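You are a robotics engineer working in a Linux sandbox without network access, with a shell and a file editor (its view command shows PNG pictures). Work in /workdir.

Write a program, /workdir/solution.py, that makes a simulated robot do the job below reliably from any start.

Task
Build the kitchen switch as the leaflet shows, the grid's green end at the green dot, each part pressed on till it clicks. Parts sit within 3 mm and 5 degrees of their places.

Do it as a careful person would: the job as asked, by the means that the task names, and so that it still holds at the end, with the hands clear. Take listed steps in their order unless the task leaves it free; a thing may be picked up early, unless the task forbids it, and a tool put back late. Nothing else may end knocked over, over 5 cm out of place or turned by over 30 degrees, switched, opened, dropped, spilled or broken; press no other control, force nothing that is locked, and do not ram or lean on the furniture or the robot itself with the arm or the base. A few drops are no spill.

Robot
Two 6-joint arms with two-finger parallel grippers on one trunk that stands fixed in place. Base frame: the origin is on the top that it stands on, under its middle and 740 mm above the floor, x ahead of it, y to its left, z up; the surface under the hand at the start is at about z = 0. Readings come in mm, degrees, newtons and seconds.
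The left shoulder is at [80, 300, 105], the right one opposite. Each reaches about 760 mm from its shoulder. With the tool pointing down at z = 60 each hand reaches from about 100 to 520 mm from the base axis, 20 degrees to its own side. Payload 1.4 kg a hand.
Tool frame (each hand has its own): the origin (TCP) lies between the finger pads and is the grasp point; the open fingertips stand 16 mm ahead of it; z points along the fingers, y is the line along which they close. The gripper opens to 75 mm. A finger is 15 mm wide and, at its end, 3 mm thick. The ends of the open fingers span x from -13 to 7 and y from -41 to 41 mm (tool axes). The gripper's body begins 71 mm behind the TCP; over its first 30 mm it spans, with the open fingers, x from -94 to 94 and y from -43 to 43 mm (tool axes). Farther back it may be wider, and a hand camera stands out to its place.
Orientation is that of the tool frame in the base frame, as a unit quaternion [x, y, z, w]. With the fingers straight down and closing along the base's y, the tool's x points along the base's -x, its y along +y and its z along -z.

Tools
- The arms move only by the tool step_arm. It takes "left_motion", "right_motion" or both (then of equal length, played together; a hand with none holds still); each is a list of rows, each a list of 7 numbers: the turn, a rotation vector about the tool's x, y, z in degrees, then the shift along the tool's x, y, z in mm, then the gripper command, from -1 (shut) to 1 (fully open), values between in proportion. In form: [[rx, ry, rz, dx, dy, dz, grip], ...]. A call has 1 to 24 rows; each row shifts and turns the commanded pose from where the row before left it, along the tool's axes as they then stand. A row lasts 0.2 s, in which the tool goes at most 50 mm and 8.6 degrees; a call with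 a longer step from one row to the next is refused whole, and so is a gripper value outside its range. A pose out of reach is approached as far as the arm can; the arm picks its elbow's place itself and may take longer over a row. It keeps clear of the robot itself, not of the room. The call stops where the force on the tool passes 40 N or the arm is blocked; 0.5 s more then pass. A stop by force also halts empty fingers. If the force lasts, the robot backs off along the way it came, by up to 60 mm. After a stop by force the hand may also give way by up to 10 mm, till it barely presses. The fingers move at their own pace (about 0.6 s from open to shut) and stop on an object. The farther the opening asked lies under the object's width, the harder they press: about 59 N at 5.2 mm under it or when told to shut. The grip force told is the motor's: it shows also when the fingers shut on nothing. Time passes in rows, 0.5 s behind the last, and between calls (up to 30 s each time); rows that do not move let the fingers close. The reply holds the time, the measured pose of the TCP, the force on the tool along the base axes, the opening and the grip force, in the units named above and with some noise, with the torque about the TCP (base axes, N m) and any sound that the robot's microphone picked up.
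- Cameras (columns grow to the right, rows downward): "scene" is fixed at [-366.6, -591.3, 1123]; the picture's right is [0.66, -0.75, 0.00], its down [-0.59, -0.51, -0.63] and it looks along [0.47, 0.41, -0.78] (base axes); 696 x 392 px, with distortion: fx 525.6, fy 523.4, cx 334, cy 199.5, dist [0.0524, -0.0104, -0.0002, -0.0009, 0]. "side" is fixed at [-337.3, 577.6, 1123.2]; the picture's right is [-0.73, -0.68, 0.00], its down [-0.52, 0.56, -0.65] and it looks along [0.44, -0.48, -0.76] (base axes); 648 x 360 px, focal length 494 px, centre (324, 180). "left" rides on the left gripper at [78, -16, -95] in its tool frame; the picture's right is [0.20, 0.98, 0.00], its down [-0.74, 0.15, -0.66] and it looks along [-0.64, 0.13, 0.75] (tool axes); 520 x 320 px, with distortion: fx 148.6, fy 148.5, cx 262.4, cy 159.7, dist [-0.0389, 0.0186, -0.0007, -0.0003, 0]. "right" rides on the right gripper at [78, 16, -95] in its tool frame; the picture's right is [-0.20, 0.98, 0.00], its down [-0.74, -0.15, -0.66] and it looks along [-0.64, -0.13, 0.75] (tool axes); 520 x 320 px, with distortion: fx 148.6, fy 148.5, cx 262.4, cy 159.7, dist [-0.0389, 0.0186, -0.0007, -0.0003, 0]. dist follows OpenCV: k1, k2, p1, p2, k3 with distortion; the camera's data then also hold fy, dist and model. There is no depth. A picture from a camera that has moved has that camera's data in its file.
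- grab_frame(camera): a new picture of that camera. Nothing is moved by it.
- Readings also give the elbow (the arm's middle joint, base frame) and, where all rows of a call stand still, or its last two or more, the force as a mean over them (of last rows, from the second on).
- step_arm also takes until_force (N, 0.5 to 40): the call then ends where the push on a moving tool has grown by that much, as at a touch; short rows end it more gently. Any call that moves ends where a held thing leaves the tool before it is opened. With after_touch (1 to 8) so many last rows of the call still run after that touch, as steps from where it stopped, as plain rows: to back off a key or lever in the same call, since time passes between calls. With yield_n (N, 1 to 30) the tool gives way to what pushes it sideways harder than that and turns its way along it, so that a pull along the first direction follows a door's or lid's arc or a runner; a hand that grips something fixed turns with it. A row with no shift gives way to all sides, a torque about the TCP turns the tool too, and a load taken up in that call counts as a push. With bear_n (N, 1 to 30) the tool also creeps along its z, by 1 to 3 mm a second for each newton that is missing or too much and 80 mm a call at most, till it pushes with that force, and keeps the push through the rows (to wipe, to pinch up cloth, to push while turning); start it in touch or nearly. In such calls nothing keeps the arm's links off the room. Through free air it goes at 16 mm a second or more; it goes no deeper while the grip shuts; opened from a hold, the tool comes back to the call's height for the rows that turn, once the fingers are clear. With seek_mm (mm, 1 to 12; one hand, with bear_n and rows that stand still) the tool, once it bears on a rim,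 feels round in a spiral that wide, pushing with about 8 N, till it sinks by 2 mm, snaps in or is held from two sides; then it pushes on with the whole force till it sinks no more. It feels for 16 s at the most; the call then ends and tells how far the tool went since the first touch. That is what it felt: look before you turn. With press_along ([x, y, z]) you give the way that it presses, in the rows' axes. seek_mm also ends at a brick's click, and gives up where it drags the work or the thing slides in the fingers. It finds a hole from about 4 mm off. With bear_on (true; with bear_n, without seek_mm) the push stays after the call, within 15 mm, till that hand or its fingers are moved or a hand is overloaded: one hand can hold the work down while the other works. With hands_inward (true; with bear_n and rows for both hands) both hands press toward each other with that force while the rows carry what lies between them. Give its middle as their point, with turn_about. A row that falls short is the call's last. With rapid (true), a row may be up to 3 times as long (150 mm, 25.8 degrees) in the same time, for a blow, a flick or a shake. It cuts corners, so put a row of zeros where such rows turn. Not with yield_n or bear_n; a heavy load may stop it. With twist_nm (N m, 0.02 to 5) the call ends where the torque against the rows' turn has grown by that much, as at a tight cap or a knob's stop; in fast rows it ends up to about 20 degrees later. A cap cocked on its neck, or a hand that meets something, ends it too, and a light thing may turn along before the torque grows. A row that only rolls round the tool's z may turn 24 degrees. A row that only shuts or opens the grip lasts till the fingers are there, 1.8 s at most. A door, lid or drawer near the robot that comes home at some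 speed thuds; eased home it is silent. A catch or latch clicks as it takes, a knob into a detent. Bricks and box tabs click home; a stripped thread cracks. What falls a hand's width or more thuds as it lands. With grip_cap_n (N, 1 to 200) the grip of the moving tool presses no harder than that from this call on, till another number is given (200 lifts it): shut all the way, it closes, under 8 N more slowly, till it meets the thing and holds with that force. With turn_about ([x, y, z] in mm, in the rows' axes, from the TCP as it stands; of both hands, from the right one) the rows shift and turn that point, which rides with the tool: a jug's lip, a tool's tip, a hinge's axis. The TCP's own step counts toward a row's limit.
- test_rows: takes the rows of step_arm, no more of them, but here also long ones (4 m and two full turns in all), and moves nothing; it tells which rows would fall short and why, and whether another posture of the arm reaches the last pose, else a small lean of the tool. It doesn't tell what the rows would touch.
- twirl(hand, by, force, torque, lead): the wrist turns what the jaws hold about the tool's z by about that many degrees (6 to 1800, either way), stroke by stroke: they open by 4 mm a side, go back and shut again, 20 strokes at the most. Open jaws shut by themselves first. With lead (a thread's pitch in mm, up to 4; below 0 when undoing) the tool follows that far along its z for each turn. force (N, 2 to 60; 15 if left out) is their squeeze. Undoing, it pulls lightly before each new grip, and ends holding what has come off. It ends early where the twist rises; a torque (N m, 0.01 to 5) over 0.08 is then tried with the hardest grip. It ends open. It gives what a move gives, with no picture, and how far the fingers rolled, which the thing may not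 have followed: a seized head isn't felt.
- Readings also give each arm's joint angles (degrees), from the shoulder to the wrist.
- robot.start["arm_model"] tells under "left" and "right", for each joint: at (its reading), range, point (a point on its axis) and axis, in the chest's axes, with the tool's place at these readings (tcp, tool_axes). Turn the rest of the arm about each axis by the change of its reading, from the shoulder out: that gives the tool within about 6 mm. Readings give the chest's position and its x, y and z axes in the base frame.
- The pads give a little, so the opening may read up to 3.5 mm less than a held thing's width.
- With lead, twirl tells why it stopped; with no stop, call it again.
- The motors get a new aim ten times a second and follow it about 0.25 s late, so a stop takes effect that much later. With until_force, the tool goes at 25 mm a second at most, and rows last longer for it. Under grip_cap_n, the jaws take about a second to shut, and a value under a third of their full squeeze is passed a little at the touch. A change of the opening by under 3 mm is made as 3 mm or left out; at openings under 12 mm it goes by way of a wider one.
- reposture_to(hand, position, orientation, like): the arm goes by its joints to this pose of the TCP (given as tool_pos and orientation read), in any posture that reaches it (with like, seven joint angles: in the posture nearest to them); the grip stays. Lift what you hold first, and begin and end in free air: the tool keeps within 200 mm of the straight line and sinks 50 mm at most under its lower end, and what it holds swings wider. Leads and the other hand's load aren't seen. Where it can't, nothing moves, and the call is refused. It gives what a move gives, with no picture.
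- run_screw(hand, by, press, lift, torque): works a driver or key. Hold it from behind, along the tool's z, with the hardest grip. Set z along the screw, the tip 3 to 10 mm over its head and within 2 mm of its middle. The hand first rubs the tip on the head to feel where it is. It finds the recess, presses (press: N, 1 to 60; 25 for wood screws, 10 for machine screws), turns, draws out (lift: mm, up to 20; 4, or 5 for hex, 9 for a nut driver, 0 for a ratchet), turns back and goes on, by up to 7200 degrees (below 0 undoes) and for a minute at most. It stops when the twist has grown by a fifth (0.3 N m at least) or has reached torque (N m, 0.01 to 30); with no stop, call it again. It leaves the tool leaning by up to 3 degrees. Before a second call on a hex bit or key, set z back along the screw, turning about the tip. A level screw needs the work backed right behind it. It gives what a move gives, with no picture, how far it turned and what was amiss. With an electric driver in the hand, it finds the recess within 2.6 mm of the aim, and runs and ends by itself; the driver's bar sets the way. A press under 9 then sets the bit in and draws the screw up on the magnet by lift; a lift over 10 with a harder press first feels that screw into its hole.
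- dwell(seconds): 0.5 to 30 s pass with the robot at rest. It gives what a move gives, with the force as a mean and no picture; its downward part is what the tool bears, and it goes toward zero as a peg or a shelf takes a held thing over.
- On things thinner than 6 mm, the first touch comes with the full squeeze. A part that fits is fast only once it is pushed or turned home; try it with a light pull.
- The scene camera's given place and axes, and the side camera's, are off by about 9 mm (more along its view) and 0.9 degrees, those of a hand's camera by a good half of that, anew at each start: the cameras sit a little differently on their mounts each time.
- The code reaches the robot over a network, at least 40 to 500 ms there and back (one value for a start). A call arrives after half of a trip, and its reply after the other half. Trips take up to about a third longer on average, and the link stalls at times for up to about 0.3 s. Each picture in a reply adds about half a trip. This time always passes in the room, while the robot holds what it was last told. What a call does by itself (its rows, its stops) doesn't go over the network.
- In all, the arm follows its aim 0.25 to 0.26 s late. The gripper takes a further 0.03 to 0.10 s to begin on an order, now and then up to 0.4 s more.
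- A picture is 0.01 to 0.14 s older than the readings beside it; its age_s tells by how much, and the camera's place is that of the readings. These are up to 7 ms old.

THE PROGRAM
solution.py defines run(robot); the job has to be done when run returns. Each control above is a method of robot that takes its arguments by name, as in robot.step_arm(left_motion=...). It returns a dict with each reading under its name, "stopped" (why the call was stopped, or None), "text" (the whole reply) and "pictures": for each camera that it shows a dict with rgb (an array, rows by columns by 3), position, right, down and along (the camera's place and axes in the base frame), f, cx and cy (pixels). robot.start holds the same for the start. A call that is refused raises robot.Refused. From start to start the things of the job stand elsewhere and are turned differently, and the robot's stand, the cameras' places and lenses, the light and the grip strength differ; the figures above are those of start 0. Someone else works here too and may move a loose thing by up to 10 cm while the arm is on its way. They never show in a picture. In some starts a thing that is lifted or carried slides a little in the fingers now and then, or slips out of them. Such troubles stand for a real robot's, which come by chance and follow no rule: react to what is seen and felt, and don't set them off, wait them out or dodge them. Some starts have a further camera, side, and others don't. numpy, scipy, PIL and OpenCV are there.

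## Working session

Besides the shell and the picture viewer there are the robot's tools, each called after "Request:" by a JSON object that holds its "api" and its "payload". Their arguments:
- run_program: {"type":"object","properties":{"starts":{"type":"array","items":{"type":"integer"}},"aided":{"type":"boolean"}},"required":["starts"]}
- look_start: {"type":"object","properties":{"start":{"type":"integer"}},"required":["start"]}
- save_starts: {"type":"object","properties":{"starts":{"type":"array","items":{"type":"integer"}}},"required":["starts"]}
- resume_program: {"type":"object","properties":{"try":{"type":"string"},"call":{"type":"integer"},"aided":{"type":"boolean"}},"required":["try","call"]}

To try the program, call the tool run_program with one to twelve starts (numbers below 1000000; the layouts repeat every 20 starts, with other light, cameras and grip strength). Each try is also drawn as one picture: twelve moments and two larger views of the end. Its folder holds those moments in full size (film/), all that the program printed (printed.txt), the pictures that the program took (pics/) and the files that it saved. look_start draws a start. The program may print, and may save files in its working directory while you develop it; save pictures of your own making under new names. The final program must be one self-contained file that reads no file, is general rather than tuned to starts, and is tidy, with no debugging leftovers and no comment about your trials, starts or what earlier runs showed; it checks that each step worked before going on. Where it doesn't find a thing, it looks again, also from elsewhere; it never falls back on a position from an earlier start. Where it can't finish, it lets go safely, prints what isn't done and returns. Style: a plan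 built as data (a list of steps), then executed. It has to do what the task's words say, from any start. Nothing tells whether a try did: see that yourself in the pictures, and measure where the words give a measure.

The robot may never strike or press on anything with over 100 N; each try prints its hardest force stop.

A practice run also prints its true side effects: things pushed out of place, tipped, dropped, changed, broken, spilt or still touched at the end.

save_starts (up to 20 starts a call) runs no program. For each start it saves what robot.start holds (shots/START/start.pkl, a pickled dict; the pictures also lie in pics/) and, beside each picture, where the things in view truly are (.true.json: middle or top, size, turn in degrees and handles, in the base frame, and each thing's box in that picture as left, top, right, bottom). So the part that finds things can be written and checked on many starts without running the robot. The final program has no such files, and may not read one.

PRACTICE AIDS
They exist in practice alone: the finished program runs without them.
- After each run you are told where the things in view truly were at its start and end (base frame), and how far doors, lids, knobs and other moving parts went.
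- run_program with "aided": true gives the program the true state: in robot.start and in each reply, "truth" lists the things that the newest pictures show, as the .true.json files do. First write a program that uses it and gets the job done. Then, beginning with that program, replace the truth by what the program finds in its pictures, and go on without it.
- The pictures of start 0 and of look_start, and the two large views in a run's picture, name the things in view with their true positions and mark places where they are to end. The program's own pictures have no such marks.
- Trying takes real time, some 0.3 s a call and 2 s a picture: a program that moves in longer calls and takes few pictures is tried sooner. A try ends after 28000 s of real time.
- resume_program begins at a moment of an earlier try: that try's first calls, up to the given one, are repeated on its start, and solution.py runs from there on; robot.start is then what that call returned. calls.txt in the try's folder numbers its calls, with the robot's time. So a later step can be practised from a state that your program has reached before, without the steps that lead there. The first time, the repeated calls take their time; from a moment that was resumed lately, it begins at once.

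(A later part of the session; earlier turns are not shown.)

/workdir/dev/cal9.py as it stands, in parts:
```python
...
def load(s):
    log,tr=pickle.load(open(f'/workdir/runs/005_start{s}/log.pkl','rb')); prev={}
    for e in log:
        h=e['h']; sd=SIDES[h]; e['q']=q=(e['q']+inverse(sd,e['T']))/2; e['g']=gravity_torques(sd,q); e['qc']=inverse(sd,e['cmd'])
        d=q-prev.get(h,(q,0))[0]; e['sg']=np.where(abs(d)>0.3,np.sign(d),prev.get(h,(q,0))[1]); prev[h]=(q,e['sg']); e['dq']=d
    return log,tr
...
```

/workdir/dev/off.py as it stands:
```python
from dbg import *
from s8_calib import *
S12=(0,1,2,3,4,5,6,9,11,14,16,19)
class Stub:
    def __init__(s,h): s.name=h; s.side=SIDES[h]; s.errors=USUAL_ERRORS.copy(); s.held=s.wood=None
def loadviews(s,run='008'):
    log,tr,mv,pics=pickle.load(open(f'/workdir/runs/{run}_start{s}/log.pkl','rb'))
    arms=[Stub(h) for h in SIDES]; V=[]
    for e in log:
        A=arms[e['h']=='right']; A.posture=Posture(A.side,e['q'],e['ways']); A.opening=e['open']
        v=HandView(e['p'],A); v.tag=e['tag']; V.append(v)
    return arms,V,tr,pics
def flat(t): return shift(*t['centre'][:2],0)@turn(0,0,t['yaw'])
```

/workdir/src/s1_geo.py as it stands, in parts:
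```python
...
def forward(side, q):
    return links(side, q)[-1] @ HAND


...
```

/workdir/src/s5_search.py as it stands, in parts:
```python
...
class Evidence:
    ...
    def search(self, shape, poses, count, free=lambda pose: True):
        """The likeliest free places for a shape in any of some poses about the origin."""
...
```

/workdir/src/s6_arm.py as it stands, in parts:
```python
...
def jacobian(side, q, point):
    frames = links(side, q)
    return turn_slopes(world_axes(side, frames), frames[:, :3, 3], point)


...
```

Request:
{"api": "run_program", "payload": {"starts": [0,3], "aided": true}}

```text
start 0: the program ran to its end; ended at 106 s after 65 calls; force stops 0; side effects: none; picture: runs/011_start0/film.png
truly, at the start (base frame, mm): switch mounting block middle [295.0, -37.0, 23.0], turned -43.0 degrees; switch grid middle [424.0, 296.0, 17.0], turned -108.0 degrees; dimmer module middle [266.0, -375.0, 21.0], turned 112.0 degrees; black switch module middle [319.0, -360.0, 20.0], turned -7.0 degrees; red switch module middle [227.0, -316.0, 20.0], turned -164.0 degrees; fuse module middle [436.0, -293.0, 20.0], turned -44.0 degrees; switch cover plate middle [263.0, 181.0, 16.0], turned -4.0 degrees; fuse carrier middle [418.0, -340.0, 16.0], turned -111.0 degrees; dimmer knob middle [397.0, -390.0, 12.0], turned -150.0 degrees; switch module board middle [330.0, -280.0, 13.0], turned -90.0 degrees; switch frame board middle [340.0, 233.0, 9.0], turned -87.0 degrees; switch leaflet middle [583.0, -17.0, 133.0], turned -91.0 degrees
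truly, at the end (base frame, mm): switch mounting block middle [295.0, -37.0, 23.0], turned -43.0 degrees; switch grid middle [424.0, 296.0, 17.0], turned -108.0 degrees; dimmer module middle [266.0, -375.0, 21.0], turned 112.0 degrees; black switch module middle [319.0, -360.0, 20.0], turned -7.0 degrees; red switch module middle [227.0, -316.0, 20.0], turned -164.0 degrees; fuse module middle [436.0, -293.0, 20.0], turned -44.0 degrees; switch cover plate middle [263.0, 181.0, 16.0], turned -4.0 degrees; fuse carrier middle [418.0, -340.0, 16.0], turned -111.0 degrees; dimmer knob middle [397.0, -390.0, 12.0], turned -150.0 degrees; switch frame board middle [340.0, 233.0, 9.0], turned -87.0 degrees; switch leaflet middle [583.0, -17.0, 133.0], turned -91.0 degrees; switch module board middle [330.0, -280.0, 13.0], turned -90.0 degrees
t: 94.2
left_tool_pos: [321.9, 393.4, 216.1]
left_orientation: [-0.168, 0.977, 0.025, 0.127]
left_force: [0.2, 0.6, -1.4]
left_mean force: [-0.24, -0.26, -0.33]
left_wrist_torque: [-0.01, 0.02, 0.0]
left_opening: 75.1
left_finger_force: 0.1
left_joint angles: [-19.5, 0.7, 0.0, 82.0, 82.3, 90.3, 0.0]
left_elbow: [82.1, 308.1, 369.0]
right_tool_pos: [317.6, -5.2, 63.0]
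right_orientation: [-0.259, 0.966, -0.001, -0.021]
right_force: [2.9, 2.9, 7.4]
right_mean force: [1.33, 1.35, 2.62]
right_wrist_torque: [-0.01, 0.05, -0.02]
right_opening: 0.0
right_finger_force: 45.5
right_joint angles: [46.5, 40.1, 0.0, 64.9, 77.2, 88.8, 16.5]
right_elbow: [191.0, -162.1, 307.1]
right joints allow a turn about the tool's z of: [100.0, -140.0]
chest position: [-0.0, -0.0, 104.9]
chest axes: [[1.0, 0.0, 0.0001], [0.0, 1.0, 0.0], [-0.0001, 0.0, 1.0]]
t: 102.9
left_tool_pos: [321.8, 393.6, 216.1]
left_orientation: [-0.168, 0.977, 0.025, 0.127]
left_force: [-0.7, -0.7, -0.6]
left_wrist_torque: [0.01, -0.01, 0.01]
left_opening: 75.1
left_finger_force: 0.1
left_joint angles: [-19.5, 0.7, 0.0, 82.0, 82.4, 90.3, 0.0]
left_elbow: [82.1, 308.1, 369.0]
right_tool_pos: [320.7, -3.2, 64.3]
right_orientation: [-0.258, 0.965, -0.018, -0.048]
right_force: [1.4, 0.8, 2.3]
right_wrist_torque: [0.0, -0.02, 0.04]
right_opening: 0.0
right_finger_force: 45.9
right_joint angles: [46.4, 45.7, 0.0, 56.0, 84.2, 88.9, 16.5]
right_elbow: [203.9, -148.9, 288.9]
right joints allow a turn about the tool's z of: [100.0, -140.0]
chest position: [-0.0, -0.0, 104.9]
chest axes: [[1.0, 0.0, 0.0], [0.0, 1.0, 0.0], [0.0, 0.0, 1.0]]
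stopped in row 4 (right hand): the force on the tool changed by as much as was asked; the commanded pose now lies on the row's line, as far along as the tool got

start 3: the program ran to its end; ended at 99 s after 65 calls; force stops 0; side effects: none; picture: runs/011_start3/film.png
truly, at the start (base frame, mm): switch mounting block middle [244.0, 11.0, 23.0], turned 180.0 degrees; switch grid middle [343.0, 311.0, 18.0], turned -73.0 degrees; dimmer module middle [378.0, -324.0, 21.0], turned 11.0 degrees; black switch module middle [289.0, -254.0, 20.0], turned 172.0 degrees; red switch module middle [254.0, -197.0, 20.0], turned -69.0 degrees; fuse module middle [317.0, -321.0, 20.0], turned -18.0 degrees; switch cover plate middle [191.0, 242.0, 16.0], turned 54.0 degrees; fuse carrier middle [280.0, -158.0, 16.0], turned -86.0 degrees; dimmer knob middle [226.0, -142.0, 17.0], turned -17.0 degrees; switch frame board middle [292.0, 269.0, 9.0], turned -94.0 degrees; switch module board middle [288.0, -237.0, 13.0], turned -87.0 degrees; switch leaflet middle [548.0, 11.0, 133.0], turned -92.0 degrees
truly, at the end (base frame, mm): switch mounting block middle [244.0, 11.0, 23.0], turned 180.0 degrees; switch grid middle [343.0, 311.0, 18.0], turned -73.0 degrees; dimmer module middle [378.0, -324.0, 21.0], turned 11.0 degrees; black switch module middle [289.0, -254.0, 20.0], turned 172.0 degrees; red switch module middle [254.0, -197.0, 20.0], turned -69.0 degrees; fuse module middle [317.0, -321.0, 20.0], turned -18.0 degrees; switch cover plate middle [191.0, 242.0, 16.0], turned 54.0 degrees; fuse carrier middle [280.0, -158.0, 16.0], turned -86.0 degrees; dimmer knob middle [226.0, -142.0, 17.0], turned -17.0 degrees; switch frame board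 middle [292.0, 269.0, 9.0], turned -94.0 degrees; switch leaflet middle [548.0, 11.0, 133.0], turned -92.0 degrees; switch module board middle [288.0, -237.0, 13.0], turned -87.0 degrees
t: 88.1
left_tool_pos: [320.8, 392.2, 215.6]
left_orientation: [-0.167, 0.977, 0.025, 0.13]
left_force: [-0.9, 1.2, -0.2]
left_mean force: [-0.55, 0.06, -0.17]
left_wrist_torque: [0.01, 0.01, 0.02]
left_opening: 74.9
left_finger_force: 0.0
left_joint angles: [-19.3, 0.1, 0.0, 82.7, 82.0, 90.4, 0.0]
left_elbow: [79.3, 307.0, 369.1]
right_tool_pos: [240.1, 56.6, 65.1]
right_orientation: [-0.259, 0.966, -0.001, -0.012]
right_force: [1.4, 2.2, 6.1]
right_mean force: [0.99, 1.64, 1.83]
right_wrist_torque: [-0.02, -0.09, -0.03]
right_opening: 0.0
right_finger_force: 45.6
right_joint angles: [59.7, 39.9, 0.0, 64.7, 76.5, 89.1, 29.7]
right_elbow: [156.0, -137.0, 308.2]
right joints allow a turn about the tool's z of: [90.0, -150.0]
chest position: [-0.0, 0.0, 105.0]
chest axes: [[1.0, 0.0, 0.0], [0.0, 1.0, 0.0], [0.0, 0.0, 1.0]]
t: 96.3
left_tool_pos: [320.8, 392.2, 215.5]
left_orientation: [-0.167, 0.977, 0.025, 0.13]
left_force: [0.0, 0.1, -0.9]
left_wrist_torque: [0.05, 0.0, -0.04]
left_opening: 74.9
left_finger_force: 0.1
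left_joint angles: [-19.3, 0.1, 0.0, 82.8, 82.0, 90.4, 0.1]
left_elbow: [79.3, 307.0, 369.1]
right_tool_pos: [238.1, 55.1, 65.6]
right_orientation: [-0.258, 0.965, -0.024, -0.042]
right_force: [0.7, -0.8, 1.0]
right_wrist_torque: [0.0, 0.02, -0.01]
right_opening: 0.0
right_finger_force: 45.2
right_joint angles: [59.7, 44.3, 0.0, 57.9, 83.1, 88.6, 29.6]
right_elbow: [162.9, -124.0, 293.9]
right joints allow a turn about the tool's z of: [90.0, -150.0]
chest position: [-0.0, 0.0, 105.0]
chest axes: [[1.0, 0.0, 0.0], [0.0, 1.0, 0.0], [0.0, 0.0, 1.0]]
stopped in row 4 (right hand): the force on the tool changed by as much as was asked; the commanded pose now lies on the row's line, as far along as the tool got
```

```bash
cd /workdir; cat > dev/k1.py <<'E'
from off import *
import re
for s in (0,3):
    L=pickle.load(open(f'runs/011_start{s}/log.pkl','rb'))
    def tau(e):
        sd,q,w=e[1],e[3],e[4].copy(); J=jacobian(sd,q,forward(sd,q)[:3,3]); J=np.vstack([np.degrees(J[:3])/1000,J[3:]])
        m=re.search(('left' if sd>0 else 'right')+r'_mean force: (\[.*\])',e[5])
        if m: w[:3]=eval(m.group(1))
        return -J.T@w,w
    for sd in (1,-1):
        E=[e for e in L if e[0]=='id' and e[1]==sd]; D=np.array([e[2]-e[3] for e in E]); T=np.array([tau(e)[0] for e in E])
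        print(s,sd,'Kp',np.array([np.polyfit(D[:,j],T[:,j],1)[0] for j in range(6)]),'moved',np.ptp([e[3] for e in E],axis=0))
    q0=None
    for e in L:
        if e[0]!='id' :
            q0=e[3] if q0 is None else q0
            t,w=tau(e)
            if s==0 and (e[2][1]-e[3][1]>1.2) or e[0]=='bear': print(e[0],'z%.1f'%forward(-1,e[3])[2,3],e[3]-q0,'lead',e[2]-e[3],'w',w,'tau',t)
print(L[-1][5][-300:],L[-3][5][-300:])
E
python3 dev/k1.py
```

```text
0 1 Kp [ 0.13  0.27  0.4   0.03 -0.01  0.05] moved [0.32 0.12 0.18 0.06 0.15 0.19]
0 -1 Kp [0.11 0.09 0.59 0.04 0.02 0.06] moved [0.33 0.09 0.14 0.09 0.2  0.16]
j2 z95.1 [-0.01  0.49 -0.02 -0.06 -0.02 -0.07] lead [-0.07  1.68 -0.1   0.02  0.01 -0.02] w [-0.86 -0.95  0.48  0.    0.01 -0.02] tau [ 0.01  0.16 -0.18 -0.34  0.01 -0.  ]
j2 z90.6 [-0.01  1.25 -0.14  0.02 -0.02 -0.07] lead [-0.07  1.62  0.03 -0.07  0.02 -0.02] w [-0.81 -0.46  0.39 -0.04  0.01 -0.01] tau [-0.11  0.1  -0.15 -0.27  0.03 -0.01]
j2 z85.2 [-0.04  2.06 -0.11  0.05  0.01 -0.02] lead [-0.04  1.51 -0.01 -0.09 -0.02 -0.07] w [-0.76 -0.59 -0.11 -0.03 -0.01  0.  ] tau [-0.07 -0.08 -0.24 -0.24 -0.01  0.  ]
j2 z80.1 [-0.02  2.85 -0.14  0.04  0.01 -0.01] lead [-0.06  1.42  0.02 -0.09 -0.02 -0.07] w [-0.64 -0.53  0.47 -0.04  0.01 -0.05] tau [-0.    0.12 -0.12 -0.26  0.01 -0.05]
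j2 z77.0 [ 0.04  3.33 -0.12  0.09  0.01 -0.  ] lead [-0.12  1.65 -0.   -0.14 -0.02 -0.08] w [-0.14  0.02  0.62 -0.03 -0.01 -0.01] tau [-0.04  0.22  0.09 -0.07  0.   -0.02]
j2 z73.4 [ 0.01  3.83 -0.04  0.05  0.01 -0.02] lead [-0.09  1.84 -0.08 -0.1  -0.02 -0.07] w [ 0.19  0.37  0.62 -0.03  0.03 -0.01] tau [-0.03  0.2   0.17  0.02  0.03 -0.02]
j2 z65.4 [-0.01  5.12 -0.15  0.18  0.01  0.01] lead [-0.07  1.25  0.03 -0.23 -0.01 -0.1 ] w [-0.76 -0.61  0.46  0.01  0.04  0.01] tau [-0.08  0.11 -0.15 -0.28  0.06  0.02]
j2 z63.8 [ 0.    5.36 -0.11  0.24  0.06  0.01] lead [-0.08  1.71 -0.   -0.29 -0.07 -0.1 ] w [-0.9  -0.84  1.07 -0.01 -0.04  0.03] tau [-0.08  0.37 -0.06 -0.34 -0.01  0.04]
j2 z63.6 [ 0.01  5.37 -0.08  0.18  0.06  0.02] lead [-0.09  2.41 -0.04 -0.23 -0.06 -0.1 ] w [-1.61 -1.15  3.8   0.02 -0.06  0.02] tau [-0.2   1.39  0.32 -0.65  0.09  0.03]
j2 z63.4 [ 0.    5.46 -0.17  0.29  0.03  0.01] lead [-0.08  3.01  0.06 -0.33 -0.04 -0.1 ] w [-1.99 -1.93  5.95  0.06 -0.12  0.  ] tau [-0.09  2.23  0.6  -0.92  0.06  0.03]
j2 z63.2 [ 0.08  5.7  -0.51  0.52  0.12 -0.01] lead [-0.16  3.47  0.4  -0.56 -0.12 -0.08] w [-1.96 -1.89  7.38  0.05 -0.12  0.02] tau [-0.11  2.76  0.87 -1.01  0.07  0.05]
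j2 z63.0 [ 0.12  5.78 -0.6   0.58  0.11  0.01] lead [-0.2   4.09  0.48 -0.62 -0.12 -0.1 ] w [-1.78 -1.74  9.51  0.06 -0.11  0.05] tau [-0.13  3.57  1.31 -1.1   0.11  0.08]
j2 z62.9 [ 0.12  5.94 -0.82  0.75  0.11  0.01] lead [-0.21  4.63  0.71 -0.79 -0.12 -0.1 ] w [-1.47 -1.84 11.04  0.08 -0.15 -0.01] tau [ 0.05  4.19  1.66 -1.14  0.08  0.03]
j2 z62.7 [ 0.13  6.05 -0.94  0.83  0.09  0.01] lead [-0.21  5.22  0.83 -0.87 -0.1  -0.1 ] w [-0.42 -0.38 13.34  0.1  -0.13  0.02] tau [-0.05  5.12  2.49 -0.88  0.18  0.03]
j2 z62.5 [ 0.1   6.56 -1.7   1.45  0.13 -0.  ] lead [-0.18  5.41  1.58 -1.5  -0.13 -0.09] w [-0.98 -1.19 15.06  0.08 -0.18  0.01] tau [ 0.01  5.74  2.58 -1.23  0.13  0.04]
j2 z62.3 [ 0.12  6.58 -1.69  1.44  0.12  0.01] lead [-0.2   6.09  1.57 -1.49 -0.13 -0.09] w [-0.2   0.01 16.16  0.09 -0.21  0.03] tau [-0.09  6.24  3.13 -0.95  0.18  0.03]
j2 z62.1 [ 0.07  6.81 -2.    1.72  0.13 -0.01] lead [-0.15  6.56  1.89 -1.76 -0.14 -0.07] w [-0.48 -0.39 19.22  0.07 -0.27  0.01] tau [-0.05  7.39  3.59 -1.26  0.16  0.02]
j2 z62.0 [ 0.06  7.14 -2.48  2.1   0.12  0.02] lead [-0.14  6.93  2.37 -2.15 -0.12 -0.1 ] w [-0.31 -0.18 20.53  0.14 -0.28  0.03] tau [-0.08  7.95  3.92 -1.25  0.22  0.04]
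j2 z61.9 [ 0.07  7.22 -2.6   2.15  0.09  0.02] lead [-0.15  7.55  2.48 -2.2  -0.1  -0.11] w [ 0.3   0.52 22.48  0.14 -0.25  0.02] tau [-0.07  8.7   4.46 -1.2   0.28  0.02]
j2 z61.8 [ 0.08  7.39 -2.82  2.35  0.1   0.03] lead [-0.16  8.09  2.71 -2.4  -0.11 -0.12] w [ 0.25  0.66 24.87  0.13 -0.32  0.03] tau [-0.13  9.64  4.93 -1.33  0.28  0.02]
j2 z61.1 [ 0.13  7.88 -3.39  2.96  0.1  -0.01] lead [-0.21  8.29  3.28 -3.   -0.11 -0.08] w [ 0.65  0.62 26.33  0.13 -0.31  0.02] tau [ 0.01 10.17  5.19 -1.44  0.26  0.02]
bear z86.1 [-0.04  0.33  2.43 -1.69 -0.14 -0.07] lead [-0.12 -0.34 -2.52  1.58  0.15 -0.07] w [ 2.    2.03  0.84 -0.03  0.01 -0.02] tau [ 0.09  0.34  0.77  0.61 -0.01 -0.05]
bear z73.3 [ 0.03  0.34  5.38 -4.34 -0.1   0.01] lead [-0.07 -0.01 -2.95  2.65 -0.04 -0.09] w [1.25 1.35 0.76 0.01 0.   0.  ] tau [ 0.02  0.35  0.59  0.41  0.02 -0.02]
bear z63.0 [ 0.03  0.31  7.86 -6.33 -0.09  0.01] lead [ 0.01  0.04 -2.48  1.99 -0.01  0.  ] w [ 1.33  1.35  2.62 -0.01  0.05 -0.02] tau [ 0.06  1.01  0.95  0.28  0.07 -0.04]
3 1 Kp [ 0.32  0.21  0.28 -0.09  0.06  0.01] moved [0.31 0.15 0.16 0.15 0.18 0.15]
3 -1 Kp [0.08 0.02 0.56 0.3  0.02 0.04] moved [0.33 0.06 0.1  0.08 0.14 0.16]
bear z92.0 [-0.06  1.09  0.77 -1.    0.32  0.02] lead [-0.16 -1.11 -0.76  0.92 -0.23 -0.12] w [ 0.6   1.15  0.04 -0.01  0.    0.  ] tau [ 0.01  0.02  0.28  0.3   0.01 -0.03]
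bear z77.9 [-0.09  1.11  4.01 -3.89  0.32  0.07] lead [ 0.03 -0.02 -3.23  2.89  0.   -0.05] w [ 0.98  1.39  1.1  -0.08  0.01  0.01] tau [ 0.09  0.39  0.55  0.29 -0.03 -0.02]
bear z65.1 [-0.02  1.06  7.08 -6.48  0.34  0.09] lead [-0.07  0.06 -3.08  2.59 -0.03 -0.02] w [ 0.99  1.64  1.83 -0.02 -0.09 -0.03] tau [ 0.09  0.8   0.88  0.41 -0.05 -0.07]
t_opening: 0.0
right_finger_force: 45.6
right_joint angles: [59.7, 39.9, 0.0, 64.7, 76.5, 89.1, 29.7]
right_elbow: [156.0, -137.0, 308.2]
right joints allow a turn about the tool's z of: [90.0, -150.0]
chest position: [-0.0, 0.0, 105.0]
chest axes: [[1.0, 0.0, 0.0], [0.0, 1.0, 0.0], [0.0, 0.0, 1.0]] t_opening: 0.0
right_finger_force: 45.8
right_joint angles: [59.7, 39.9, 0.0, 58.4, 82.0, 89.1, 29.6]
right_elbow: [156.0, -137.0, 308.2]
right joints allow a turn about the tool's z of: [90.0, -150.0]
chest position: [-0.0, 0.0, 105.0]
chest axes: [[1.0, 0.0, 0.0], [0.0, 1.0, 0.0], [0.0, 0.0, 1.0]]
```

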